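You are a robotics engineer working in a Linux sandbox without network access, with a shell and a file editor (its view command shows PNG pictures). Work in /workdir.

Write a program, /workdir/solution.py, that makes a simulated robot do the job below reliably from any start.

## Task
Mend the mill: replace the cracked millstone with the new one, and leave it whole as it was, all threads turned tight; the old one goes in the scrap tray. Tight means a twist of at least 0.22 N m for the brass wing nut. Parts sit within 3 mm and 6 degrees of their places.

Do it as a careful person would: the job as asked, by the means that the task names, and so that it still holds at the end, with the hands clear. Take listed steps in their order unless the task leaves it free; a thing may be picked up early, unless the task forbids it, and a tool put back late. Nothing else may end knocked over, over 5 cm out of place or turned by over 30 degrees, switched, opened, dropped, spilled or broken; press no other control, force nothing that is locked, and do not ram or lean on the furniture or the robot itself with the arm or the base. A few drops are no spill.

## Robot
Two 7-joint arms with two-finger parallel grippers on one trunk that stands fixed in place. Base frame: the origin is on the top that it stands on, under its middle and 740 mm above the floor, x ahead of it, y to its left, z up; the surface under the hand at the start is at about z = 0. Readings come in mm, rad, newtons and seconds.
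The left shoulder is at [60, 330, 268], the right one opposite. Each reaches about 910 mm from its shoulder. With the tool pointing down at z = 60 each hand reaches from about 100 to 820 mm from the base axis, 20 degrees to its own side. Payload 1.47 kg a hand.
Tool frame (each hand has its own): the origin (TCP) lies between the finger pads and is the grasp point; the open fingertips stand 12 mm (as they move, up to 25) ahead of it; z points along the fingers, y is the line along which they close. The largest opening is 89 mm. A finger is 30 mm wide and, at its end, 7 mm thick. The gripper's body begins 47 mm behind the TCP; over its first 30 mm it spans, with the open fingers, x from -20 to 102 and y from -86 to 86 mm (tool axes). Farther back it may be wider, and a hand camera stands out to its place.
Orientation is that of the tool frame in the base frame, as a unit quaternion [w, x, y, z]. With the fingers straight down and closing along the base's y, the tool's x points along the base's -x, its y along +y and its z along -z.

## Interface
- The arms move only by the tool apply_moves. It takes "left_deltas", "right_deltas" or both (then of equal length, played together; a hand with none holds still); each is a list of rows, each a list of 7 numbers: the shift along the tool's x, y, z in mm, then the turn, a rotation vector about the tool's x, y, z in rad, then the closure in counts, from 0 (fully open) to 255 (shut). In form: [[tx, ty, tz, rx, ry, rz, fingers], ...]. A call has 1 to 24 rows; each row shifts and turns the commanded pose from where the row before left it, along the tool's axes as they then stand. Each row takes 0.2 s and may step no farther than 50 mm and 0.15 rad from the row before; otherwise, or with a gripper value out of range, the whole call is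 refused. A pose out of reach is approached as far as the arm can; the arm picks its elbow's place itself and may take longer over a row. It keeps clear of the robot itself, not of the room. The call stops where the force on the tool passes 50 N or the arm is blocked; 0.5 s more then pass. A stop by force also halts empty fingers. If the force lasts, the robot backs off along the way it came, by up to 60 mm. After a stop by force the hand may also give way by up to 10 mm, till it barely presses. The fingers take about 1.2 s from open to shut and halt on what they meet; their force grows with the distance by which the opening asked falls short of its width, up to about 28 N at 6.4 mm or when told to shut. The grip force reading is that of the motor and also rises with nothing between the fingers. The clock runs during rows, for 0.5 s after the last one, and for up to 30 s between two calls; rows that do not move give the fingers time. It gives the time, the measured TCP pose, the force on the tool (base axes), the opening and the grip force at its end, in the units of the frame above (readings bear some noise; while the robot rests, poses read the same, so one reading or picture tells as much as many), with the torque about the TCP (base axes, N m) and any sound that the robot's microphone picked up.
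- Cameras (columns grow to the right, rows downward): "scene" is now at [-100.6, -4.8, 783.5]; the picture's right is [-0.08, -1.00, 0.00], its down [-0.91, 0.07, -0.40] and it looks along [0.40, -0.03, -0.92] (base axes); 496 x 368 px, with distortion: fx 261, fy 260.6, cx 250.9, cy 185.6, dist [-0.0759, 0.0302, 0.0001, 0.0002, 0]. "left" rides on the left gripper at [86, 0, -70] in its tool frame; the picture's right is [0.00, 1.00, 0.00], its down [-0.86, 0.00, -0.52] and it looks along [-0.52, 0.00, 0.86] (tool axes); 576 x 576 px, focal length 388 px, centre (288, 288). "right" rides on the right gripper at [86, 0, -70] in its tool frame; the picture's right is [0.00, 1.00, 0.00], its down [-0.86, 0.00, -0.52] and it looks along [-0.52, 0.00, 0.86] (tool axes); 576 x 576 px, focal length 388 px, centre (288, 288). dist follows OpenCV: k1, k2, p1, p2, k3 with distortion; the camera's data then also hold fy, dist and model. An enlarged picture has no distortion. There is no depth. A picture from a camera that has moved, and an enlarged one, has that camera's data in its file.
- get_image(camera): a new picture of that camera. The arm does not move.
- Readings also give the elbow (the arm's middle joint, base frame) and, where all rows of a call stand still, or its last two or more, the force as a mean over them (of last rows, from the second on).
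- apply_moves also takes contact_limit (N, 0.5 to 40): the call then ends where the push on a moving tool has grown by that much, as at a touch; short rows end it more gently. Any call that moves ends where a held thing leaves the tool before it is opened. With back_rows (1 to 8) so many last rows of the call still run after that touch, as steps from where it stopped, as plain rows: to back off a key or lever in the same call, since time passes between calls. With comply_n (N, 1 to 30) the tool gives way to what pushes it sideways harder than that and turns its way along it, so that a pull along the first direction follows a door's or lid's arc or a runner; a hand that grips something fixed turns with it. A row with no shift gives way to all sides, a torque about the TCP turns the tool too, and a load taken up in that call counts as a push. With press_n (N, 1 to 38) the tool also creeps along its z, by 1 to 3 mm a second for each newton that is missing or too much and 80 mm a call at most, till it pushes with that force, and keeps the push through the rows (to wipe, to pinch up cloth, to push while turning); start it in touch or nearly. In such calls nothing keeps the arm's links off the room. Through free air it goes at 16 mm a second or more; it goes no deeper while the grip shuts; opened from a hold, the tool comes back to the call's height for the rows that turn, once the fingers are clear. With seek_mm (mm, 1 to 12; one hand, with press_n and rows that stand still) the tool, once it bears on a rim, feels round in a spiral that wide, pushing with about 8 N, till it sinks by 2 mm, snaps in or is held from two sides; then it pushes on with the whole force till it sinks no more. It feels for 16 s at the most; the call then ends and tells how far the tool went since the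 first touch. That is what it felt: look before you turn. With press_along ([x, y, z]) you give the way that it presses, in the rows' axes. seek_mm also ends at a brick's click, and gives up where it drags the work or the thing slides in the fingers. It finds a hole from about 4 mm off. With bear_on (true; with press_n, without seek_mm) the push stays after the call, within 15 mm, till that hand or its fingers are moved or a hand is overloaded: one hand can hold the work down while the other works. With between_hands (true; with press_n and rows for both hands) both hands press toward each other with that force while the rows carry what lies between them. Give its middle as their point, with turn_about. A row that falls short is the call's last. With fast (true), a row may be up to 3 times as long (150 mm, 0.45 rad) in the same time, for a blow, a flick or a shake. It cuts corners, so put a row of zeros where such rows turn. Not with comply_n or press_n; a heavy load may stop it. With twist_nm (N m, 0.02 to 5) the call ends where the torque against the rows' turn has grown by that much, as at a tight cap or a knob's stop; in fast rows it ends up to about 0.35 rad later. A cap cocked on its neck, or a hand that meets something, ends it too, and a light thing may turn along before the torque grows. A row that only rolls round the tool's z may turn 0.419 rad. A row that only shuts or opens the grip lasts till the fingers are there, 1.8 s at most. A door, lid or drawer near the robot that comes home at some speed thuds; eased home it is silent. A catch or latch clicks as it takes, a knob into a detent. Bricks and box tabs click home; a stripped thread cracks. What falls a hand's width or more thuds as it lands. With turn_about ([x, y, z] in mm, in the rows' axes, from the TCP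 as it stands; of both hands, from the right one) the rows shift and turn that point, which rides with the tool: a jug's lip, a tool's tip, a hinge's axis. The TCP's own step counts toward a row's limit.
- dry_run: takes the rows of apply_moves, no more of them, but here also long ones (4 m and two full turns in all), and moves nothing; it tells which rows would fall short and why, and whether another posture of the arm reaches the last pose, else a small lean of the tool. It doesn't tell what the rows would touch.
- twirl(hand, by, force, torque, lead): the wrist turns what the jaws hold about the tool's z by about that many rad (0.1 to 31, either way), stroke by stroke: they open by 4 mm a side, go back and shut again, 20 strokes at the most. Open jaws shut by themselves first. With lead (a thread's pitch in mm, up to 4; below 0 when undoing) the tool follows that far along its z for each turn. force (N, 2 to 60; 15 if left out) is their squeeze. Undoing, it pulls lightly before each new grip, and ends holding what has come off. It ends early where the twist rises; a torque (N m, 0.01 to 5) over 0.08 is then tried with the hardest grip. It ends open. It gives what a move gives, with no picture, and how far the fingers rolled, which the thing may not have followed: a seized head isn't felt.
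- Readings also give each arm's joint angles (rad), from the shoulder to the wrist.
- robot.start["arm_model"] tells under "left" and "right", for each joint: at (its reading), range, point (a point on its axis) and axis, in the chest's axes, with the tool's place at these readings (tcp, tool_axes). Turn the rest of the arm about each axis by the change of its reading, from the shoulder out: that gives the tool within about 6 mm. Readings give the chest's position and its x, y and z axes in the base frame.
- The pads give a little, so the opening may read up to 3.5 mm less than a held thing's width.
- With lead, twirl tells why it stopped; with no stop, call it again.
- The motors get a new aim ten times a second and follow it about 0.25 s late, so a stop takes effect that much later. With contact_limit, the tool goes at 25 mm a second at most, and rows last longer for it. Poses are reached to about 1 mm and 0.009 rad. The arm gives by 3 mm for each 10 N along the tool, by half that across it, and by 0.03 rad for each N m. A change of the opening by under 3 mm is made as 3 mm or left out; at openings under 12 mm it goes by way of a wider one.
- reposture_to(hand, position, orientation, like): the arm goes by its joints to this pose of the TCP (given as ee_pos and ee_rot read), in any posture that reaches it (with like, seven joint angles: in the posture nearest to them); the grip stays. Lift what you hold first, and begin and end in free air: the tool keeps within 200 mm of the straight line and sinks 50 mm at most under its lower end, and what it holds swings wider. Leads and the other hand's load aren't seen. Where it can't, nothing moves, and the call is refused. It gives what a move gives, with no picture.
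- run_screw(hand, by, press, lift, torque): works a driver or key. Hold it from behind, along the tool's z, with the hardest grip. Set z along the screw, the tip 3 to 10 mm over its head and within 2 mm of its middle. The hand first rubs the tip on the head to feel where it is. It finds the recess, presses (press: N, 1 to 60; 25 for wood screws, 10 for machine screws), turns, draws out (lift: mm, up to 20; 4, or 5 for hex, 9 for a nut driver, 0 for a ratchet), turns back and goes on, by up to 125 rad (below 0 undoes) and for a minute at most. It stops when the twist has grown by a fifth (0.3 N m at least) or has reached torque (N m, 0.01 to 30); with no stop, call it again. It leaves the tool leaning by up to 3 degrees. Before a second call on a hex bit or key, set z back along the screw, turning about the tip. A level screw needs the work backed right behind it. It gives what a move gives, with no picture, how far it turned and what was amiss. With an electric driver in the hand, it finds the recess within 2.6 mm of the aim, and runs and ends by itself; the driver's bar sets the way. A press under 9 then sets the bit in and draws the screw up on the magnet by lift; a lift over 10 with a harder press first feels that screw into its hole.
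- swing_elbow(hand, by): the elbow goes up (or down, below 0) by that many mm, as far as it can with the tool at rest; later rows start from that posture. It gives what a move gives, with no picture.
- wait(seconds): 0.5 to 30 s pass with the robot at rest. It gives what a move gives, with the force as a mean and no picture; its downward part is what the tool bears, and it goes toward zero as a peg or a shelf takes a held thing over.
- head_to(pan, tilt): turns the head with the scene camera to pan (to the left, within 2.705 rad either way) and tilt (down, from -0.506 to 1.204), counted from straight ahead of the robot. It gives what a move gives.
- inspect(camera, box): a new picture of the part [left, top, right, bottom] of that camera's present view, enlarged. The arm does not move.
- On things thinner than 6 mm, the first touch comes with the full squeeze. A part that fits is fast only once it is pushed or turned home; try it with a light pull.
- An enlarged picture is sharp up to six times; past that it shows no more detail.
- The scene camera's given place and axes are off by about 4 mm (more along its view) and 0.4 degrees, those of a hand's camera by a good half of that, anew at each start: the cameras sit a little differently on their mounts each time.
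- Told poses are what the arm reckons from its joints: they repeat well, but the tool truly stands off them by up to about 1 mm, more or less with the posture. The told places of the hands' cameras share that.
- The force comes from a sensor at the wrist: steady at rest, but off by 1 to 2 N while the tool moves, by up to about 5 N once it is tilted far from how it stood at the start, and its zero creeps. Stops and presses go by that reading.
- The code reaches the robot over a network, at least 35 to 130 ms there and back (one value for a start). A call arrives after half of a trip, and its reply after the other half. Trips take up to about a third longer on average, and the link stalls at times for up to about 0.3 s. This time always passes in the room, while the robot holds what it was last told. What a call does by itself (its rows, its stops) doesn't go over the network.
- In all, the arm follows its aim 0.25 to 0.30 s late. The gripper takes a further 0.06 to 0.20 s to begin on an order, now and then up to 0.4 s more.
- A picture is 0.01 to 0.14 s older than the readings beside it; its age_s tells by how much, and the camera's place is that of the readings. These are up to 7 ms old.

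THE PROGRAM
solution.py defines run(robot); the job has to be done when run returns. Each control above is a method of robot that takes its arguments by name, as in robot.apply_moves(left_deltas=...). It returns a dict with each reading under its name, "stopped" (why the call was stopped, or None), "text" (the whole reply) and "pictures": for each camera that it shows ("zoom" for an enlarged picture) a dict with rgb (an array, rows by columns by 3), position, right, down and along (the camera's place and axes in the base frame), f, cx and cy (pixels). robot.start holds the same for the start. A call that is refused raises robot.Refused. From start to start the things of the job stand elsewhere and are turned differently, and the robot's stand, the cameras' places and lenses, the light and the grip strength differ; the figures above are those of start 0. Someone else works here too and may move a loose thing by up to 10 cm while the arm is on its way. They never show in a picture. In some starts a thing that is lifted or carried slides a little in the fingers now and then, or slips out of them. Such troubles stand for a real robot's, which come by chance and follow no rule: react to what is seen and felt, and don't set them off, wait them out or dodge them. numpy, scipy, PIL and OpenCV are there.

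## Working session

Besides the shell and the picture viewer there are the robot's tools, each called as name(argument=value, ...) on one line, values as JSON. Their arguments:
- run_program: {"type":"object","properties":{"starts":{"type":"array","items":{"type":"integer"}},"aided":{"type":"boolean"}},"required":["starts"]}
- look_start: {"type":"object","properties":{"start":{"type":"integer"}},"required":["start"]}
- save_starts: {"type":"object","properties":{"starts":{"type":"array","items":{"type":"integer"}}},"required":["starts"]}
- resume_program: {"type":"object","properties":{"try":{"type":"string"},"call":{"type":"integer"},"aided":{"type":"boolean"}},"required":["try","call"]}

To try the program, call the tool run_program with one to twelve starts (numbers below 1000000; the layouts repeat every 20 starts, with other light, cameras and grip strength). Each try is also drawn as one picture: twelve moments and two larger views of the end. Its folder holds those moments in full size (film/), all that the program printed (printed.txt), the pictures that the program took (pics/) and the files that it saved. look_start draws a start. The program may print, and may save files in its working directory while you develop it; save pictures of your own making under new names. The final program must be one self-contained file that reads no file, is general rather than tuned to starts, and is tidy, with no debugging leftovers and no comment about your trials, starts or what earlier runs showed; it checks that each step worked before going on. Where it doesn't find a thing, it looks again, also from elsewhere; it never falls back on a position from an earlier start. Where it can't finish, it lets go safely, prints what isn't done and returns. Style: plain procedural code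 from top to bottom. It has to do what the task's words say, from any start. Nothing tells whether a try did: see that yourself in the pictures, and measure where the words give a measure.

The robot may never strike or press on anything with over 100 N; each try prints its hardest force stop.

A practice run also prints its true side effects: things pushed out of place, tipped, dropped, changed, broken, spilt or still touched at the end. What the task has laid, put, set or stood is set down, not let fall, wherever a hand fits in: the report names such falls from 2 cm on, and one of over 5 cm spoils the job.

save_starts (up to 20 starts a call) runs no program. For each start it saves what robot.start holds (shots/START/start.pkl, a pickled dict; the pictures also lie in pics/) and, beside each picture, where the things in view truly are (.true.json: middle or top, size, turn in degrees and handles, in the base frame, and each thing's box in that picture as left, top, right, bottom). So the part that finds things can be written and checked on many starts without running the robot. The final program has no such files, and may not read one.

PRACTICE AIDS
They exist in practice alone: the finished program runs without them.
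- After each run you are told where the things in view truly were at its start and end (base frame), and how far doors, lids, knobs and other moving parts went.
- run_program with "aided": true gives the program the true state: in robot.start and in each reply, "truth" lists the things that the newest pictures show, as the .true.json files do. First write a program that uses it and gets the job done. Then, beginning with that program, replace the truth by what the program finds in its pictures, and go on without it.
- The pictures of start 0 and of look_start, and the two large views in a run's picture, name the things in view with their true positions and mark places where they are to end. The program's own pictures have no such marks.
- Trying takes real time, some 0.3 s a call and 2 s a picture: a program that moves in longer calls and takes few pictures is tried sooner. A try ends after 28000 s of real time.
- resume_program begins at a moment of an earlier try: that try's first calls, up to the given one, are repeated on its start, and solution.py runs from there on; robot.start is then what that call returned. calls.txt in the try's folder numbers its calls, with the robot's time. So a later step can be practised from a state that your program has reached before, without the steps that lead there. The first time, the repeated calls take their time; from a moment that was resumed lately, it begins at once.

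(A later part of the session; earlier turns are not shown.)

```bash
cd /workdir && cat src/p6_job.py
```

```text
# ---------------------------------------------------------------- handling the parts

NUT_GRIP = 27                  # the grasp point's height over the nut's foot, with the fingertips on its hub
NUT_PLAY = 21                  # how far the fingers turn on the hub before they meet the wings
LOWEST_OVER_SPINDLE = 116.5    # any lower, and the palm would meet the spindle's tip
LEANS = (-25, 65)              # how far the hand can lean near the table
MOST_SLANT = 40                # how far the line between its fingers can slant there

# The grip on each upright part: the tool's yaws in the part's frame, the height of the grasp point,
# the part's width there and the opening with which the fingers come.
GRIPS = {
    "nut": ((90, 270), NUT_GRIP, 16.7, 40),
    "hopper": (range(18, 360, 36), 41, 54, 78),
    "old stone": (range(0, 360, 60), 64, 28, 50),
    "new stone": (range(0, 360, 60), 57, 28, 56),
    "crank": ((60, 120, 240, 300), 26.5, 42, 62),
}
# Makeshift grips for a part that has fallen: the point between the fingers and the line along which
# they close (both in the part's frame), the part's width there, the opening and the grip's cost.
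PINCHES = {
    "nut": [((0, 0, 5.5), 0, 16.7, 32, 0), ((0, 0, 21.5), 0, 3.2, 20, 0), ((0, 0, 15.5), 90, 40, 54, 2),
            ((0, 16, 16), 0, 3.2, 20, 4), ((0, -16, 16), 0, 3.2, 20, 4)],
    "hopper": [((0, 0, 27), line, 55, 78, 0) for line in range(0, 180, 18)],
    "crank": [((0, -85, 36), 90, 22, 44, 0), ((0, 67, 23), 90, 37, 56, 0.5),
              ((0, 0, 7), 30, 42, 62, 0), ((0, 0, 7), 150, 42, 62, 0)],
}


def seat_options(name):
    """The poses on the mill in which the part is as it was at first."""
    period = 360 if name == "hopper" else LOOKS[name]["period"]
    place = np.r_[world["mill"][:2, 3], SEAT[name]]
    return [pose(place, state["places"][name][:3, :3] @ spin("z", yaw)) for yaw in range(0, 360, period)]


def off_table(frame, width):
    """The tool pose, raised if need be so that the fingertips only just bear on the table."""
    return shifted(frame, [0, 0, max(0, -1.5 - moved(frame, faces_of(hand_blocks(width)))[..., 2].min())])


def proper_grips(name):
    """Each grip's cost and tool pose, with the part's width and the opening."""
    yaws, height, width, opening = GRIPS[name]
    for yaw, lean in itertools.product(yaws, (0,) if on_spindle(name) else (0, -20, 20)):
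        grip = pointing_down([0, 0, height - 10], yaw, lean) @ pose([0, 0, -10])
        strain = min(abs(wrist_at(seat @ grip)) for seat in seat_options(name)) if name != "old stone" else 0
        frame = off_table(world[name] @ grip, width)
        if tilt(frame) > 145 and norm(frame - world[name] @ grip) < 5:
            yield abs(lean) / 4 + max(0, strain - 135) / 3, frame, (width, opening)


def makeshift_grips(name):
    """Grips on a fallen part, the best being those from which the hand can lean it back to upright."""
    for point, line, width, opening, penalty in PINCHES.get(name, []):
        for side, lean, share, depth in itertools.product((0, 180), (-24, 0, 24), (0, 0.5, 1), (16, 10, 5)):
            across = world[name][:3, :3] @ spin("z", line + side)[:, 0]
            slope = np.degrees(np.arcsin(across[2]))
            frame = pose(moved(world[name], point), spin("ZXY", [heading(across) - 90, share * slope, 180 + lean]))
            frame = off_table(frame @ pose([lean / 3, 0, depth - reach_of_tips(width)]), width)
            contacts = moved(inv(frame), moved(world[name], point) + np.outer([-0.5, 0.5], across) * width)
            bite, askew = reach_of_tips(width) - contacts[:, 2].max(), abs(slope) * (1 - share)
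            needed = lean_of(inv(world[name]) @ frame)
            short = abs(needed - np.clip(needed, *LEANS))
            cost = short / 4 + (abs(lean) + abs(needed)) / 60 + askew / 3 + abs(slope) / 10 + penalty
            if bite > 1 and askew < 22 and tilt(frame) > 140:
                yield cost + 5 / bite, frame, (width, opening)


def finger_blocks(sizes):
    """The room that the fingers take up between the part's width and the opening."""
    return np.concatenate([hand_blocks(sizes[0] + 6), hand_blocks(sizes[1])])


def choose_grip(name):
    """Picks the hand and the grip; gives the tool pose, the part's width and the opening."""
    for hand in ("left", "right"):
        use(hand)
        unwind()
        for grips in (proper_grips,) if on_spindle(name) else (proper_grips, makeshift_grips):
            goal, sizes = best_pose(grips(name), finger_blocks)
            if sizes:
                state["makeshift"] = grips is makeshift_grips
                return goal, *sizes
    lose(name)
    raise Mishap(f"neither hand can get at the {name}")


def approach(name):
    """Puts the open fingers of a hand round the part, wherever it is; gives its width there."""
    for _ in range(5):
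        if name not in world:
            find(name)
        goal, width, opening = choose_grip(name)
        grip = inv(world[name]) @ goal
        set_jaws(opening, at_once=False)
        travel(shifted(goal, [0, 0, 75]))
        if not measure(name, look()) or norm((world[name] @ grip - goal)[:3, 3]) > 20:
            continue
        if norm(rotation_vector((inv(goal) @ world[name] @ grip)[:3, :3])) > 0.2:
            continue
        goal = world[name] @ grip
        follow([goal @ pose([0, 0, -45])], 25)
        feel_to(goal, 7)
        if measure(name, look()) and norm((world[name] @ grip - tool())[:3, 3]) < 5:
            feel_to(world[name] @ grip, 7)
            return width
        follow([tool() @ pose([0, 0, -45])], 15)
    raise Mishap(f"the fingers cannot be put round the {name}")


def close_on(name, width):
    set_jaws(0)
    if abs(reading("grip_width") - width) > 4:
        if not on_spindle(name):
            lose(name)
        raise Mishap(f"the fingers did not close properly on the {name}")


def stroke_back(frame, way):
    """Lets go of the nut and comes back by half a turn from that pose, for the next stroke."""
    set_jaws(52)
    roll(-180 * way)
    frame = pose(frame[:3, 3], spin("z", -180 * way) @ frame[:3, :3])
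    follow([frame], 10)
    return frame


def unscrew(width):
    """Undoes the nut until it comes away at a light pull."""
    frame = pointing_down([*world["mill"][:2, 3], world["nut"][2, 3] + NUT_GRIP], yaw_of(tool()))
    for _ in range(20):
        sweep = max(105 - wrist(), 5)
        close_on("nut", width)
        if roll(sweep, PITCH * sweep / 360):
            raise Mishap("the nut does not turn")
        frame = pose(frame[:3, 3] + [0, 0, PITCH * sweep / 360], spin("z", sweep) @ frame[:3, :3])
        world["nut"] = frame @ inv(pointing_down([0, 0, NUT_GRIP], 90 + NUT_PLAY))
        if world["nut"][2, 3] > SEAT["nut"] + 6:
            before = tool()
            feel_to(shifted(before, [0, 0, 5]), 8, step=1.5)
            if tool()[2, 3] > before[2, 3] + 3:
                world["nut"] = tool() @ inv(before) @ world["nut"]
                return
        frame = stroke_back(frame, 1)
    raise Mishap("the nut does not come off")


def take(name):
    """Grips the part and lifts it free."""
    if name == "old stone" and "crank" not in world:
        find("crank")
    width = approach(name)
    threaded = on_spindle(name)
    riders = [name]
    if "crank" in world and name.endswith("stone") and \
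            norm(world["crank"][:3, 3] - moved(world[name], [0, 0, 24])) < 8:
        riders.append("crank")
    if name == "nut" and threaded:
        unscrew(width)
    else:
        close_on(name, width)
    state["held width"] = reading("grip_width")
    for rider in riders:
        held[rider] = inv(tool()) @ world[rider]
    rise = SPINDLE_TOP + 8 - world[name][2, 3] if threaded else 30
    follow([shifted(tool(), [0, 0, rise])], 10)


def let_go(name, height):
    """Opens the fingers, lifts the hand, and looks whether the load has come to rest at that height."""
    names, drop = list(held), world[name][2, 3] - height
    set_jaws(min(reading("grip_width") + 28, 88))
    for part in names:
        world[part] = upright(world[part], world[part][2, 3] - drop)
    follow([shifted(tool(), [0, 0, 70])], 20)
    picture = look()
    for part in names:
        measure(part, picture)


def set_down(name, goal, floor):
    """Lowers the tool at the goal until the part, or a fingertip, bears on the floor, and lets go."""
    goal = shifted(goal, [0, 0, floor - moved(goal, bulk(hand_blocks(reading("grip_width"))))[:, 2].min()])
    follow([shifted(goal, [0, 0, 25])], 20)
    feel_to(shifted(goal, [0, 0, 1.5 if state["makeshift"] else -8]), 5 if name.endswith("stone") else 3, step=3)
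    if tool()[2, 3] > goal[2, 3] + 4:
        feel_to(shifted(goal, [0, 0, -2]), 6, step=2)
    if tool()[2, 3] > goal[2, 3] + 12:
        raise Mishap(f"something is in the way of the {name}")
    let_go(name, floor)


def held_blocks(_):
    return finger_blocks((reading("grip_width"), min(reading("grip_width") + 28, 88)))


def righted(name):
    """The tool's orientation in which the part is as nearly upright as the hand can turn it: about the
    line of the grip or, for the crank, about its length."""
    axis = np.array([0, 1, 0]) if name == "crank" else held[name][1, :3]
    options = []
    for angle in range(-180, 180, 2):
        frame = pose(turn=rotation(np.radians(angle) * axis)) @ inv(held[name])
        lean, slant = lean_of(frame), abs(np.degrees(np.arcsin(frame[2, 1])))
        options.append((abs(angle) + 10 * abs(lean - np.clip(lean, *LEANS)) + 10 * max(slant - MOST_SLANT, 0), frame))
    return min(options, key=lambda option: option[0])[1]


def resting_options(name, spot, floor, spot_cost=0):
    """Tool poses that stand the part on the spot."""
    stance = righted(name)
    lowest = moved(stance, bulk(hand_blocks(reading("grip_width"))))[:, 2].min()
    for yaw in range(0, 360, 30):
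        frame = pose([*spot, floor - lowest], spin("z", yaw)) @ stance
        cost = abs(abs(wrist_at(frame)) - 85) / 10 if state["makeshift"] else abs(turn_to(frame)) / 90
        yield spot_cost + cost, frame, floor


def free_spots(name):
    """Places on the bare table with room round them, with a cost for each, the handiest first."""
    room = 140 if "crank" in held else 110 if name.endswith("stone") else 85
    from_tall = distances(clutter() > 0)[::4, ::4]
    free = np.minimum(distances(plan_of(standing(), 5))[::4, ::4], from_tall) > room
    spots = np.argwhere(free) * 20 + [MAP_X[0], MAP_Y[0]]
    reach = norm(spots - SHOULDER[state["hand"]], axis=1)
    aside = SIDE[state["hand"]] * (spots - world["mill"][:2, 3])[:, 1]
    cost = norm(spots - (tool() if state["makeshift"] else world["mill"])[:2, 3], axis=1)
    cost += 2 * np.maximum(80 - aside, 0) + 3 * np.maximum(170 - from_tall[free], 0)
    cost += 5 * np.maximum(abs(reach - 420) - 180, 0) + 5 * np.maximum(200 - spots[:, 0], 0)
    return [(cost[k] / 40, spots[k]) for k in np.argsort(cost)]


def put_down_here(name):
    """Lowers a part that the arm cannot carry away until it bears on something, and lets go."""
    if not feel_to(shifted(tool(), [0, 0, -8 - world[name][2, 3]]), 5, step=3) and world[name][2, 3] > 10:
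        raise Stuck(f"the {name} cannot be put down")
    let_go(name, max(world[name][2, 3], 0))


def put_on_table(name):
    options = [option for cost, spot in free_spots(name)[:160:10] for option in resting_options(name, spot, 0, cost)]
    goal, _ = best_pose(options, held_blocks)
    if goal is None:
        return put_down_here(name)
    travel(goal)
    measure_load(look())
    set_down(name, goal, 0)


def put_in_tray(name):
    for _ in range(4):
        if "tray" not in world:
            find("tray")
        spot = world["tray"][:2, 3]
        goal, floor = best_pose(resting_options(name, spot, 4), held_blocks)
        if goal is None:
            raise Mishap("the hand cannot get at the tray")
        travel(goal)
        picture = look()
        measure_load(picture)
        if measure("tray", picture) and norm(world["tray"][:2, 3] - spot) < 25:
            return set_down(name, shifted(goal, (world["tray"] - goal @ held[name])[:3, 3]), floor)
    raise Mishap("the tray is not where it was seen")


def put_on_mill(name):
    """Threads the part onto the spindle (the crank: onto the stone's boss) and lowers it to its seat."""
    options = [(0, shifted(seat, [0, 0, 30]) @ inv(held[name]), seat) for seat in seat_options(name)]
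    goal, seat = best_pose(options, held_blocks)
    if goal is None:
        return put_on_table(name)
    travel(goal)
    picture = look()
    move_mill(refine("mill", world["mill"], [picture], [1, 1, 0, 0, 0, 0], reaches=(2, 1.2)))
    measure_load(picture)
    seat = pose(world["mill"][:3, 3], seat[:3, :3])
    mouth, bottom = SPINDLE_TOP, 151 if name == "nut" else SEAT[name]
    if name == "crank":
        boss = alike("new stone", world["new stone"], seat)
        seat, mouth = at_height(boss, SEAT[name]), SEAT["hopper"]

    def with_part_at(height):
        frame = at_height(seat, height) @ inv(held[name])
        return at_height(frame, max(frame[2, 3], LOWEST_OVER_SPINDLE))

    def has_reached(height):
        return tool()[2, 3] < with_part_at(height)[2, 3] + 2.5

    for height in (mouth + 8, mouth + 4, mouth + 1.5):
        follow([with_part_at(height)], 12)
    for _ in range(3):
        if not has_reached(mouth - 7):
            feel_to(with_part_at(mouth - 8), 4, step=2)
        if has_reached(mouth - 7):
            feel_to(shifted(tool(), [0, 0, with_part_at(bottom - 1)[2, 3] - tool()[2, 3]]), 4 if name == "nut" else 12)
        if has_reached(bottom + 1):
            return let_go(name, bottom)
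        play(np.zeros((2, 6)), press_n=6, seek_mm=4, press_along=(-tool()[2, :3]).tolist())
    follow([shifted(tool(), [0, 0, SPINDLE_TOP + 10 - world[name][2, 3]])], 8)
    raise Mishap(f"the {name} does not go down onto its seat")


def is_at(name, place):
    if name not in world or name in held or tilt(world[name]) > 5:
        return False
    height = world[name][2, 3]
    if place == "mill":
        return on_spindle(name) and height < SEAT[name] + (10 if name == "nut" else 2.5)
    if place == "tray":
        return "tray" in world and abs(moved(inv(world["tray"]), world[name][:3, 3])[:2]).max() < 20 and height < 7
    return height < 3


def recover():
    """After a mishap: opens empty fingers and lifts the hand a little."""
    if not held:
        set_jaws(min(reading("grip_width") + 25, 88) if reading("grip_width") > 8 else 50)
        play(rows_through([shifted(tool(), [0, 0, 60])], 10))
        unwind()


def persist(step, *arguments, tries=16):
    """Carries out a step, and again after each mishap."""
    for _ in range(tries):
        try:
            return step(*arguments)
        except Mishap as mishap:
            print(f"Trying again: {mishap}.")
            state["failed poses"].append(state.pop("last pose", np.eye(4)))
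            try:
                recover()
            except Mishap as further:
                print(f"Also, {further}.")
    raise Stuck("the same step keeps going wrong")


def bring(name, place):
    """Takes the part to the mill, the tray or the table, and checks that it has arrived."""
    if name not in held:
        take(name)
    if state["makeshift"]:
        put_on_table(name)
        raise Mishap(f"the {name} had fallen and had to be stood up first")
    {"mill": put_on_mill, "tray": put_in_tray, "table": put_on_table}[place](name)
    if not is_at(name, place):
        raise Mishap(f"the {name} is not yet as it should be")


def tighten():
    """Screws the nut down and ends with small turns until the wrist reads a firm twist."""
    width = approach("nut")
    if not is_at("nut", "mill"):
        follow([tool() @ pose([0, 0, -45])], 15)
        bring("nut", "mill")
        width = approach("nut")
    lowest = SEAT["nut"] + NUT_GRIP - 0.3
    frame = pointing_down([*world["mill"][:2, 3], world["nut"][2, 3] + NUT_GRIP], yaw_of(tool()))
    for _ in range(20):
        sweep = min(-95 - wrist(), -5)
        rise = max(PITCH * sweep / 360, min(lowest - frame[2, 3], 0))
        idle = reading("torque")[2]
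        close_on("nut", width)
        if roll(sweep, rise, per_row=15, twist_nm=0.3):
            for _ in range(10):
                roll(-3)
                if call("wait", seconds=0.5)[state["hand"] + "_torque"][2] - idle > 0.36:
                    set_jaws(52)
                    world["nut"] = pose([*frame[:2, 3], SEAT["nut"]], spin("z", yaw_of(tool()) - 90 + NUT_PLAY))
                    follow([shifted(tool(), [0, 0, 70])], 20)
                    if not measure("nut", look()) or world["nut"][2, 3] > SEAT["nut"] + 2:
                        raise Mishap("the nut has jammed before its seat")
                    return
            frame = pointing_down(frame[:3, 3], yaw_of(tool()))
        else:
            frame = pose(frame[:3, 3] + [0, 0, rise], spin("z", sweep) @ frame[:3, :3])
        frame = stroke_back(frame, -1)
    raise Mishap("the nut does not get tight")


def check_all():
    """Looks at the finished mill and at the tray once more."""
    pictures = [look() for angles in ((-90, -60), (60, 90)) if hover(world["mill"][:2, 3], 250, angles)]
    for name, place in state["places"].items():
        world[name] = refine(name, world[name], pictures, [2, 2, 2, 1, 1, 3])
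        turned = abs(wrapped(heading(world[name][:3, 0]) - heading(place[:3, 0])))
        if not (convincing(name, world[name], pictures) and is_at(name, "mill")) or name == "crank" and turned > 6:
            raise Stuck(f"the {name} does not sit as it did")
    hover(world.get("tray", last_seen.get("tray"))[:2, 3], 200)
    picture = look()
    for name in ("tray", "old stone"):
        if name not in world or not measure(name, picture):
            find(name)
    if not is_at("old stone", "tray"):
        bring("old stone", "tray")


STEPS = [
    ("find the mill and its parts", survey),
    ("take the wing nut off", bring, "nut", "table"),
    ("take the hopper off", bring, "hopper", "table"),
    ("put the cracked stone in the scrap tray", bring, "old stone", "tray"),
    ("fit the new stone", bring, "new stone", "mill"),
    ("put the crank back", bring, "crank", "mill"),
    ("put the hopper back", bring, "hopper", "mill"),
    ("put the wing nut back", bring, "nut", "mill"),
    ("tighten the wing nut", tighten),
    ("check the work", check_all),
]


def run(robot):
    for record in (world, last_seen, held):
        record.clear()
    state.update({"robot": robot, "readings": robot.start, "hand": "left", "closure": {"left": 0, "right": 0},
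                  "camera error": {}, "mill as seen": {}, "failed poses": [], "makeshift": False,
                  "bare table": np.zeros((len(MAP_X), len(MAP_Y)), bool)})
    for number, (_, *step) in enumerate(STEPS):
        try:
            persist(*step)
        except Stuck as trouble:
            print(f"Stopped: {trouble}. Not done: {'; '.join(words for words, *_ in STEPS[number:])}.")
            break
    else:
        print("The mill is mended and the cracked stone is in the scrap tray.")
    try:
        if held:
            persist(lambda: held and put_on_table(next(iter(held))), tries=3)
        if "mill" in world:
            persist(rest, tries=2)
    except Stuck as trouble:
        print(f"The hand could not be put away: {trouble}.")
```

```bash
cd /workdir && cat src/p2_fit.py && cat t26.py && cat devlog.py && cat x_base.py
```

```text
# ---------------------------------------------------------------- fitting models to pictures

def corrected(picture, error):
    """The picture with its camera's mounting error (shift and turn, in camera axes) taken out."""
    return {**picture, "camera": picture["camera"] @ pose(error[:3], rotation(error[3:]))}


def project(picture, points):
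    local = (points - picture["camera"][:3, 3]) @ picture["camera"][:3, :3]
    return picture["centre"] + picture["f"] * local[..., :2] / np.maximum(local[..., 2:], 1)


def on_ground(picture, pixels):
    """Where the lines of sight through the pixels meet the level of the table."""
    eye = picture["camera"][:3, 3]
    rays = np.c_[(pixels - picture["centre"]) / picture["f"], np.ones(len(pixels))] @ picture["camera"][:3, :3].T
    return eye - rays * eye[2] / np.minimum(rays[:, 2:], -0.01)


def in_frame(picture, pixels, border=3):
    return ((pixels > border) & (pixels < picture["size"] - border)).all(-1)


def hidden(eye, points, faces):
    """Which of the points lie behind one of the faces."""
    faces = (faces - eye).astype(np.float32)
    normals = np.cross(faces[:, 1] - faces[:, 0], faces[:, 2] - faces[:, 0])
    depth = (normals * faces[:, 0]).sum(1)
    faces, normals, depth = faces[depth < 0], normals[depth < 0], depth[depth < 0]
    rays = points - eye
    rays = (rays * (1 - 0.7 / norm(rays, axis=1, keepdims=True))).astype(np.float32)
    hit = rays @ normals.T < depth
    for i in range(3):
        hit &= rays @ np.cross(faces[:, i - 1], faces[:, i]).T <= 0
    return hit.any(1)


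def outline(name, frame, picture):
    """The edge samples of a model that the picture should show: their points and their runs."""
    shape, eye = MODELS[name], picture["camera"][:3, 3]
    to_eye = moved(inv(frame), eye) - shape["points"]
    front_a, front_b = ((to_eye * normal).sum(1) > 0 for normal in shape["normals"])
    chosen = np.flatnonzero((front_a != front_b) | (front_a & shape["sharp"]))
    chosen = chosen[in_frame(picture, project(picture, moved(frame, shape["points"][chosen])))]
    cover = np.concatenate(list({**picture["cover"], name: moved(frame, shape["faces"])}.values()))
    chosen = chosen[~hidden(eye, moved(frame, shape["points"][chosen]), cover)]
    return shape["points"][chosen], shape["runs"][chosen]


def on_screen(picture, frame, points, runs):
    """Pixel, unit normal and length in pixels of each edge sample."""
    pixels = project(picture, moved(frame, points))
    along = project(picture, moved(frame, points + runs)) - pixels
    lengths = norm(along, axis=1) + 1e-9
    return pixels, along[:, ::-1] * [-1, 1] / lengths[:, None], lengths


def nearest_edges(picture, pixels, normals, reach):
    """Along each normal, the offset and the clearness (0 to 1) of the best edge within reach."""
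    steps = np.arange(-reach - 1.5, reach + 1.6, 0.5)
    profile = 0
    for side in (-1.5, 0, 1.5):
        line = (pixels + side * normals[:, ::-1] * [1, -1])[:, None] + steps[:, None] * normals[:, None]
        profile += cv2.remap(picture["log"], (line - 0.5).astype(np.float32), None, cv2.INTER_LINEAR,
                             borderMode=cv2.BORDER_REPLICATE) / 3
    slope = norm(profile[:, 4:] - profile[:, :-4], axis=2)
    before, here, after, steps = slope[:, :-2], slope[:, 1:-1], slope[:, 2:], steps[3:-3]
    merit = here / (here + 0.15) * np.exp(-(steps / reach) ** 2) * (here >= before) * (here >= after)
    best = np.arange(len(pixels)), merit.argmax(1)
    found = merit[best] > 0
    offsets = steps[best[1]] + 0.25 * (after - before)[best] / (abs(2 * here - before - after)[best] + 1e-6)
    return offsets * found, here[best] ** 2 / (here[best] ** 2 + 0.08 ** 2) * found


def match(name, frame, picture, reach):
    """Pairs the model's edges with the picture's. Reach is in mm at the model's distance."""
    points, runs = outline(name, frame, picture)
    if len(points) == 0:
        return None
    pixels, normals, lengths = on_screen(picture, frame, points, runs)
    scale = picture["f"] / norm(moved(frame, points.mean(0)) - picture["camera"][:3, 3])
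    reach = max(2.5, round(reach * scale))
    offsets, clearness = nearest_edges(picture, pixels, normals, reach)
    return {"points": points, "pixels": pixels + normals * offsets[:, None], "normals": normals,
            "lengths": lengths, "clearness": clearness, "offsets": offsets, "reach": reach,
            "tolerance": max(1.0, 0.6 * scale)}


def misfit(pairs, frame, picture):
    """Weighted distances between paired edges; far ones count less than in proportion."""
    gaps = ((project(picture, moved(frame, pairs["points"])) - pairs["pixels"]) * pairs["normals"]).sum(1)
    weights = np.sqrt(pairs["clearness"] * np.minimum(pairs["lengths"] / 6, 1))
    return weights * np.sign(gaps) * np.sqrt(np.log1p((4 * gaps / pairs["reach"]) ** 2))


def gauss_newton(errors, x):
    for _ in range(5):
        now = errors(x)
        slopes = np.stack([(errors(x + step) - now) / 1e-4 for step in 1e-4 * np.eye(len(x))], 1)
        step = np.linalg.lstsq(slopes, -now, rcond=None)[0]
        x = min((x + share * step for share in (0, 0.3, 1)), key=lambda trial: norm(errors(trial)))
    return x


def agreement(name, frame, pictures):
    """The share of the model's visible edges that the pictures confirm."""
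    confirmed, total = 0, 40
    for picture in pictures:
        pairs = match(name, frame, picture, 1.5)
        if pairs:
            near = np.exp(-(pairs["offsets"] / pairs["tolerance"]) ** 2)
            confirmed += (pairs["lengths"] * pairs["clearness"] * near).sum()
            total += pairs["lengths"].sum()
    return confirmed / total


def colour_share(name, frame, pictures):
    """The share of the part's coloured marks that have its colour in the pictures."""
    colour, marks = LOOKS[name]["colour"], moved(frame, LOOKS[name]["marks"])
    hits = []
    for picture in pictures:
        pixels = project(picture, marks)
        columns, rows = pixels[in_frame(picture, pixels)].astype(int).T
        hits.append(picture[colour][rows, columns][picture["clear"][rows, columns]])
    hits = np.concatenate(hits)
    return hits.sum() / (len(hits) + 1)


def refine(name, guess, pictures, slack, axes=np.eye(3), reaches=(5, 3, 2, 1.2)):
    """Draws the model onto the pictures' edges. Slack says how far it may stray from the guess,
    along and about the axes."""
    def posed(x):
        change = x * slack
        return pose(guess[:3, 3] + axes @ change[:3], rotation(axes @ np.radians(change[3:])) @ guess[:3, :3])

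    def errors(x):
        frame = posed(x)
        return np.concatenate([x] + [misfit(pairs, frame, picture) for pairs, picture in paired if pairs])

    x = np.zeros(6)
    for reach in reaches:
        paired = [(match(name, posed(x), picture, reach), picture) for picture in pictures]
        x = gauss_newton(errors, x)
    return posed(x)


from off import *
import re,sys
for d in sorted(glob.glob('runs/048_*')):
    L=open(d+'/log.txt').read().split('\n')
    n=[int(re.search(r'#(\d+)',l)[1]) for l in L if 'LETGO crank' in l][-1]
    C=[l.split() for l in open(d+'/calls.txt') if l[0].isdigit()]
    k=sum(1 for c in C if int(c[0])<=n and c[3]=='get_image')
    F=[f for f in sorted(glob.glob(d+'/pics/*_left.png')+glob.glob(d+'/pics/*_right.png')) if '/000_' not in f]
    _,st,W,ls,H=pickle.load(open(d+'/snap_%03d.pkl'%n,'rb'))
    p=corrected(ld(F[k-1],69.7,W),st['camera error']['left'])
    c=refine('crank',upright(W['crank'],80),[p],[2,2,0,0,0,5])
    s=refine('new stone',upright(W['new stone'],56),[p],[2,2,0,0,0,5])
    print(d[9:],'crank-stone',(c-s)[:2,3],'yaw',round(wrapped(heading(c[:3,0])-heading(s[:3,0]),60),1),'stone now-before',(s-W['new stone'])[:2,3],'stone-mill',(s-W['mill'])[:2,3],'%.2f %.2f'%(agreement('crank',c,[p]),agreement('new stone',s,[p])))


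# ================= dev instrumentation =================
import time as _time, pickle as _pickle, sys as _sys
np.set_printoptions(precision=1,suppress=True,linewidth=200)
_T={};_TN={'nut':'brass wing nut','hopper':'mill hopper','old stone':'cracked millstone','new stone':'new millstone','crank':'mill crank','tray':'scrap tray'}
_C={'nut':[0,0,11.5],'hopper':[0,0,20],'old stone':[0,0,24],'new stone':[0,0,24],'crank':[0,-5.3,29],'tray':[0,0,11]}
_T0=_time.time();_LIMIT=[3000];_n=[0];_LOG=open('log.txt','w')
def _p(*a): print('%5.0f #%d'%(state['readings']['clock'],_n[0]),*a,file=_LOG,flush=True)
def _s(T): return 'None' if T is None else '(%.1f %.1f %.1f) yaw %.1f tilt %.1f'%(*T[:3,3],heading(T[:3,0]),tilt(T))
def _e(name,T):
    t=_T.get(_TN.get(name))
    if t is None or T is None: return ''
    return 'err %s true yaw %.0f tilt %.0f'%(moved(T,_C[name])-t['centre'],t['yaw']+90,t['tilt'])
def _tl(): return 'tool (%.1f %.1f %.1f) yaw %.1f wr %.0f w %.1f F %s Tz %.2f j %s'%(*tool()[:3,3],yaw_of(tool()),wrist(),reading('grip_width'),reading('wrist_force'),reading('torque')[2],np.array(reading('joint angles')[:6]))
class _Rob:
    def __init__(s,r): s.r=r;s.start=r.start;s.Refused=r.Refused
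    def __getattr__(s,k):
        def f(**a):
            if _time.time()-_T0>_LIMIT[0]: raise RuntimeError('watchdog')
            r=getattr(s.r,k)(**a);_n[0]+=1
            for o in r.get('truth',[]):
                if 'centre' in o: _T[o['name']]=o
            ex=[l[:200] for l in r['text'].split('\n') if l and not l.startswith(('left','right','chest','head','clock','stopped in row','taken','every row','stops so far'))]
            if ex and k!='inspect': _p('      text:',k,ex[:2])
            if r['stopped'] and 'as much as was asked' not in r['stopped']: _p('      STOP',r['stopped'][:150])
            return r
        return f
def _wrap(n,after):
    f=globals()[n]
    def g(*a,**k):
        try: r=f(*a,**k)
        except Exception as e: _p('   !!',n,type(e).__name__,e,_tl());raise
        after(r,*a,**k);return r
    globals()[n]=g
_last=[None]
def _once(T): o=_last[0] is not T;_last[0]=T;return o
_wrap('convincing',lambda r,n,T,P:_once(T) and _p('   conv',n,len(P),_s(T),'a %.2f k %.2f'%(agreement(n,T,P),colour_share(n,T,P)) if T is not None else '',r,_e(n,T)))
_wrap('calibrate',lambda r:_p('CAL',state['hand'],state['camera error'][state['hand']][:3],(state['camera error'][state['hand']][3:]*573).round()/10,_s(world['mill']),['%.2f'%agreement('mill',world['mill'],[p]) for p in r]))
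_wrap('feel_to',lambda r,g,f,**k:_p('   feel',g[:3,3],f,'hit' if r else '',_tl()))
_wrap('follow',lambda r,F,s:_p('   at',tool()[:3,3]-F[-1][:3,3],_tl()))
_wrap('roll',lambda r,*a,**k:(r or abs(a[0])<6) and _p('   roll %.0f'%a[0],r,_tl()))
_wrap('close_on',lambda r,n,w:_p('   closed',n,_tl()))
_wrap('measure_load',lambda r,p:[_p('   load',n,T[:3,3],np.degrees(np.arccos(-T[2,2])).round(1),'%.1f'%heading(T[:3,0])) for n,T in held.items()])
_wrap('move_mill',lambda r,T:state['hand'] in state['camera error'] and _p('   mill',_s(T)))
_wrap('take',lambda r,n:_p('TAKEN',n,state['hand']))
_wrap('let_go',lambda r,n,h:_p('LETGO',n))
_wrap('recover',lambda r:_p('RECOVER'))
_wrap('examine',lambda r,n,p:_p('EXAMINE',n,p,r,_s(world.get(n)),_e(n,world.get(n))))
_wrap('search',lambda r,n,P,p,s,tumbled=False:tumbled and _p('   tumble',n,len(P),p,_s(r),'b %.2f'%belief(n,r,P),_e(n,r)))
def _snap():
    _pickle.dump((_n[0],{k:v for k,v in state.items() if k not in('robot','readings')},world,last_seen,held),open('snap_%03d.pkl'%_n[0],'wb'))
_wrap('take',lambda r,n:_snap());_wrap('let_go',lambda r,n,h:_snap());_wrap('survey',lambda r:_snap())
def _restore(robot,f):
    n,s,w,l,h=_pickle.load(open(f,'rb'));_n[0]=n;state.update(s);state.update(robot=robot,readings=robot.start)
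    for a,b in ((world,w),(last_seen,l),(held,h)): a.clear();a.update(b)
_run=run
def run(robot):
    t=_time.time();c=_time.process_time();globals()['_T0']=t
    if '_setup' in globals(): _setup()
    try: _run(_Rob(robot))
    finally: print('real %.0f cpu %.0f'%(_time.time()-t,_time.process_time()-c))
def _resume(folder,snap,callno,go):
    global run
    def run(robot):
        r=_Rob(robot);_restore(r,'/workdir/runs/%s/snap_%03d.pkl'%(folder,snap));_n[0]=callno
        state.setdefault('mill as seen',{'left':world['mill']});state.setdefault('failed poses',[])
        st=_pickle.load(open('/workdir/shots/%d/start.pkl'%(int(folder.split('start')[1])%20),'rb'))
        r.start={**robot.start,'pictures':st['pictures']}
        t=_time.time();globals()['_T0']=t;_LIMIT[0]=1300
        try: go()
        except (Stuck,RuntimeError) as e: print('STUCK',e)
        print('real %.0f'%(_time.time()-t))
def _steps(k):
    for _,*step in STEPS[k:]: persist(*step)
def _truth(n):
    t=_T.get(_TN[n]);return None if t is None else (t['centre'],t['yaw'],t['tilt'])
def _drop(name,h,lean,spot=None):
    persist(lambda:name in held or take(name),tries=3)
    spot=free_spots(name)[0][1] if spot is None else spot
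    travel(pointing_down([*spot,h],bearing(pose([*spot,0]))+180,lean))
    follow([at_height(tool(),h)],20);_snap()
    set_jaws(88);lose(name);_p('DROPPED',name,spot,h,lean)
    recover();persist(find,name);_p('FOUND',name,_s(world[name]),_truth(name));_snap()
    persist(bring,name,'table',tries=5);_p('PARKED',name,_s(world[name]),_truth(name))
def _bp(r,o,b):
    if r[0] is not None: _p('   best',r[0][:3,3],'yaw %.0f wrist_at %.0f lean %.0f tilt %.0f'%(yaw_of(r[0]),wrist_at(r[0]),lean_of(r[0]),tilt(r[0])),r[1] if isinstance(r[1],tuple) else '')
    else: _p('   best NONE')
_wrap('best_pose',_bp)
_L0={}
_call=call
def call(control,**a):
    r=_call(control,**a)
    for o in r.get('truth',[]):
        if o['name'] not in _TN.values() or o['name']=='scrap tray':
            c=np.array(o.get('centre',o.get('top')),float);k=(o['name'],'centre' in o,round(c[0]/90) if 'jar' in o['name'] else 0,round(c[1]/90) if 'jar' in o['name'] else 0)
            if k in _L0 and norm(c-_L0[k])>1.5 and 'centre' in o: _p('   !!MOVED',o['name'],_L0[k],c)
            _L0[k]=c
    return r
_wrap('unwind',lambda r:reading('ee_pos')[2]>415 and _p('   unwound?',_tl()))

def _dropat(name,off,h,dest='table'):
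    persist(lambda:name in held or take(name),tries=3)
    if norm(tool()[:2,3]-world['mill'][:2,3]-off)>40: travel(pose([*(world['mill'][:2,3]+off),h],tool()[:3,:3]))
    follow([pose([*(world['mill'][:2,3]+off),h],tool()[:3,:3])],20);_snap()
    set_jaws(88);lose(name);_p('DROPPED',name,off,h);recover()
    persist(bring,name,dest,tries=6);_p('PARKED',name,_s(world[name]),_truth(name))
```

```bash
cd /workdir && cat src/p4_robot.py
```

```text
# ---------------------------------------------------------------- the robot

class Mishap(Exception):
    """A step went wrong, and may be tried again."""


class Stuck(Exception):
    """The job cannot go on."""


SIDE = {"left": 1, "right": -1}
SHOULDER = {"left": np.array([60, 330]), "right": np.array([60, -330])}
MAP_X, MAP_Y = np.arange(-150, 850, 5), np.arange(-900, 900, 5)

state = {}         # the robot, its last readings, the working hand and what is known of the cameras
world = {}         # name: pose, for each thing whose place is known
last_seen = {}     # name: pose, for each thing that has gone from its place
held = {}          # name: pose in the tool frame, for what the working hand carries


def reading(name):
    return state["readings"][state["hand"] + "_" + name]


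def tool():
    w, x, y, z = reading("ee_rot")
    return pose(reading("ee_pos"), Rotation.from_quat([x, y, z, w]).as_matrix())


def lose(name):
    held.pop(name, None)
    if name in world:
        last_seen[name] = world.pop(name)


def call(control, **arguments):
    """Works a control of the robot and keeps track of what the hand carries."""
    try:
        reply = getattr(state["robot"], control)(**arguments)
    except state["robot"].Refused as refusal:
        raise Mishap(f"{control} was refused: {refusal}") from refusal
    if "clock" in reply:
        state["readings"] = reply
        if held and (reading("grip_width") < state["held width"] - 5 or "left the tool" in str(reply["stopped"])):
            names = list(held)
            for name in names:
                lose(name)
            raise Mishap(f"the {names[0]} slipped out of the fingers")
        for name, frame in held.items():
            world[name] = tool() @ frame
    return reply


def play(rows, **options):
    """Plays rows with the working hand; tells whether they were stopped."""
    rows = [[*map(float, row), state["closure"][state["hand"]]] for row in rows]
    for first in range(0, len(rows), 24):
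        if call("apply_moves", **{state["hand"] + "_deltas": rows[first:first + 24]}, **options)["stopped"]:
            return True
    return False


def set_jaws(opening, at_once=True):
    state["closure"][state["hand"]] = float(np.clip((89.5 - opening) / 0.353, 0, 255)) if opening else 255
    if opening:
        held.clear()
    if at_once:
        play(np.zeros((2, 6)))


def pointing_down(place, yaw, lean=0):
    """A tool pose; at yaw 0 the camera is on the robot's side, and a positive lean lifts it."""
    return pose(place, spin("ZY", [yaw, 180 + lean]))


def yaw_of(frame):
    return heading(frame[:3, 1]) - 90


def lean_of(frame):
    return wrapped(heading([-frame[2, 2], frame[2, 0]]) - 20) + 20


def bearing(frame):
    return heading(frame[:2, 3] - SHOULDER[state["hand"]])


def wrist():
    """The last joint's angle, anticlockwise from above."""
    return SIDE[state["hand"]] * np.degrees(reading("joint angles")[6])


def wrist_at(frame):
    """About where the last joint would stand at that pose."""
    return wrapped(yaw_of(frame) - bearing(frame) - 180)


def turn_to(goal):
    """The turn about the vertical that leads to the goal without passing the wrist's stop."""
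    turn = yaw_of(goal) - yaw_of(tool())
    estimate = wrist_at(goal) - wrist() + wrapped(bearing(goal) - bearing(tool()))
    return estimate + wrapped(turn - estimate)


def between(start, goal, turn, count):
    """Poses in even steps from start (left out) to goal, with that turn about the vertical."""
    rest = rotation_vector(start[:3, :3].T @ spin("z", -turn) @ goal[:3, :3])
    return [pose(start[:3, 3] + share * (goal[:3, 3] - start[:3, 3]),
                 spin("z", share * turn) @ start[:3, :3] @ rotation(share * rest))
            for share in np.arange(1, count + 1) / count]


def rows_through(frames, step, angle=0.14):
    """Rows that lead the tool through the poses."""
    rows, here = [], tool()
    for frame in frames:
        change = inv(here) @ frame
        count = int(max(norm(change[:3, 3]) / step, norm(rotation_vector(change[:3, :3])) / angle)) + 1
        for there in between(here, frame, 0, count):
            change = inv(here) @ there
            rows.append([*change[:3, 3], *rotation_vector(change[:3, :3])])
            here = there
    return rows


def follow(frames, step):
    """Moves through free air, and checks that the tool has arrived."""
    stopped = play(rows_through(frames, step) + [np.zeros(6)])
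    for _ in range(2):
        error = inv(tool()) @ frames[-1]
        if stopped or norm(error[:3, 3]) < 5 and norm(rotation_vector(error[:3, :3])) < 0.04:
            break
        stopped = play(rows_through(frames[-1:], 15) + [np.zeros(6)])
    if stopped or norm(tool()[:3, 3] - frames[-1][:3, 3]) > 8:
        raise Mishap("the hand did not get where it was sent")


def feel_to(goal, force, step=5):
    """Moves slowly to the goal; tells whether the tool met something on the way."""
    return play(rows_through([goal], step), contact_limit=force)


def roll(degrees, rise=0, per_row=23, **options):
    """Turns the downward tool anticlockwise; tells whether it was stopped."""
    count = int(abs(degrees) / per_row) + 1
    return play([[0, 0, -rise / count, 0, 0, -np.radians(degrees) / count]] * count, **options)


# ---------------------------------------------------------------- keeping clear of things

def cells(points):
    """The cells of the table map under the points."""
    i, j = np.rint((points[:, :2] - [MAP_X[0], MAP_Y[0]]) / 5).astype(int).T
    return np.clip(i, 0, len(MAP_X) - 1), np.clip(j, 0, len(MAP_Y) - 1)


def distances(mask):
    """How far each cell of the table map is from the mask."""
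    return 5 * np.minimum(cv2.distanceTransform((~mask).astype(np.uint8), cv2.DIST_L2, 5), 999)


def plan_of(points, margin):
    """The cells of the table map that lie within the margin of one of the points."""
    mask = np.zeros_like(state["bare table"])
    mask[cells(points)] = True
    return distances(mask) < margin


def standing():
    """Points on the skins of all known things that are not being carried."""
    skins = [moved(frame, MODELS[name]["skin"]) for name, frame in world.items() if name not in held]
    return np.concatenate([np.zeros((0, 3)), *skins])


def clutter():
    """A height map of the things that have no model: a tall one is taken to stand wherever the bare
    table has not been seen."""
    return 270.0 * binary_opening(~state["bare table"] & ~plan_of(standing(), 30), np.ones((7, 7)))


def bulk(blocks):
    """Points, in the tool frame, that fill out the blocks, the wrist and the load."""
    shares = np.stack(np.meshgrid(*[np.linspace(0, 1, 6)] * 3), -1).reshape(-1, 3)
    return np.concatenate([low + shares * (high - low) for low, high in [*blocks, *CAMERA_AND_WRIST]] +
                          [moved(frame, MODELS[name]["skin"]) for name, frame in held.items()])


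def count_inside(cloud, frame, blocks, margin):
    local = moved(inv(frame), cloud[norm(cloud - frame[:3, 3], axis=1) < 330])[:, None]
    return ((local > blocks[:, 0] - margin) & (local < blocks[:, 1] + margin)).all(2).any(1).sum()


def safe_heights(hand):
    """A map of how low the hand and its load may pass. No clutter stands where their points are now."""
    unknown = maximum_filter(clutter(), 9) + 12
    np.minimum.at(unknown, cells(hand), hand[:, 2])
    known, solid = np.zeros_like(unknown), standing()
    np.maximum.at(known, cells(solid), solid[:, 2])
    return np.maximum(np.maximum(unknown, maximum_filter(known, 9) + 12), 45 if held else 110)


def route(goal):
    """Poses that lead up, across and to a place straight over the goal, as low as is safe. A hand
    that leans far is set upright for the way."""
    frames = [tool()]
    first, last = (end if tilt(end) > 150 else pointing_down(end[:3, 3], yaw_of(end)) for end in (tool(), goal))
    for stage, turn in ((first, 0), (last, turn_to(goal)), (goal, 0)):
        change = norm(stage[:2, 3] - frames[-1][:2, 3]) / 20, turn / 7.5, (tilt(stage) - tilt(frames[-1])) / 7.5
        frames += between(frames[-1], stage, turn, int(np.ceil(np.abs(change).max())))
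    points = bulk([*hand_blocks(20), *hand_blocks(88)])
    heights = safe_heights(moved(tool(), points))
    needs = [frame[2, 3] + (heights[cells(at)] - at[:, 2]).max() for frame in frames for at in [moved(frame, points)]]
    needs[-1] = max(needs[-1], goal[2, 3])
    if not held:
        needs[0] = max(needs[0], frames[0][2, 3])
    along = np.array([norm(frame[:2, 3] - goal[:2, 3]) for frame in frames])
    levels = (np.array(needs) - (1.5 if held else 0.7) * abs(along[:, None] - along)).max(1)
    return [at_height(frame, level) for frame, level in zip(frames, levels)] + [at_height(goal, needs[-1])]


def in_reach(frames):
    picks = np.unique(np.r_[np.linspace(0, len(frames) - 1, 12).astype(int), max(len(frames) - 2, 0)])
    rows = [[*row, 0] for row in np.array(rows_through([frames[i] for i in picks], 2000, 3)).tolist()]
    return "every row is in reach" in call("dry_run", **{state["hand"] + "_deltas": rows})["text"]


def travel(goal):
    follow(route(goal), 28 if held else 45)


def best_pose(options, blocks):
    """Of the (cost, tool pose, note) options, the cheapest that is clear of things and within reach.
    A pose that has led to a mishap costs more."""
    solid, loose = standing(), maximum_filter(clutter(), 7)
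    tree, ranked = cKDTree(solid[solid[:, 2] > 25]), []
    for cost, frame, note in options:
        shape = np.concatenate([blocks(note), CAMERA_AND_WRIST])
        points = moved(frame, bulk(blocks(note)))
        way_in = [frame @ pose([0, 0, -back]) for back in (0, 20, 40)]
        if points[:, 2].min() < -3 or any(count_inside(solid, stage, shape, -1.5) for stage in way_in):
            continue
        cost += 0.1 * min(count_inside(solid, frame, shape[-4:], 10), 50)
        cost += 100 * np.mean(loose[cells(points)] > np.maximum(points[:, 2], 0))
        for name, part in held.items():
            cost += 20 * np.mean(tree.query(moved(frame @ part, MODELS[name]["points"]))[0] < 7)
        cost += 4 * sum(norm(frame[:3, :3] - failed[:3, :3]) < 0.2 and norm(frame - failed) < 15
                        for failed in state["failed poses"])
        strain = abs(wrist_at(frame))
        ranked.append((cost + (strain / 150) ** 2 + max(0, strain - 140) / 5, frame, note))
    for _, frame, note in sorted(ranked, key=lambda option: option[0])[:30]:
        if in_reach(route(frame) + [shifted(frame, [0, 0, -6])]):
            state["last pose"] = frame
            return frame, note
    return None, None


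def work_middle():
    return world["mill"][:2, 3] if "mill" in world else np.array([300, 0])


def in_bounds(point):
    """The nearest place in the space round the mill within which the hand may roam."""
    return np.clip(point[:2], [70, work_middle()[1] - 520], work_middle() + [270, 520])


def hover(point, height, wrists=(0, 50, -50, 100, -100, 140, -140)):
    """Brings the hand over the point, with the first of those wrist angles that reaches."""
    place = pose([*in_bounds(point), height])
    for angle in wrists:
        frames = route(pointing_down(place[:3, 3], bearing(place) + 180 + angle))
        if in_reach(frames):
            follow(frames, 28 if held else 45)
            return True
    return False


def unwind():
    """Takes the hand up and back to the arm's usual posture if the shoulder or wrist has turned over."""
    joints = reading("joint angles")
    if joints[5] < -0.2 or np.abs(joints[0:5:2]).max() > 1.6:
        play(rows_through([at_height(tool(), 380)], 30))
        if tool()[2, 3] < 340:
            hover(work_middle(), 380)
        call("reposture_to", hand=state["hand"], position=[340, SIDE[state["hand"]] * 330, 420],
             orientation=[0, 1, 0, 0], like=[0, -0.4, 0, 1.7, 0, 1.8, 0])


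def rest():
    """Takes the working hand up and out of the way, to its own side."""
    side = SIDE[state["hand"]]
    return any(hover([x, work_middle()[1] + side * y], 420) for x, y in ((380, 400), (400, 330), (450, 250)))
```

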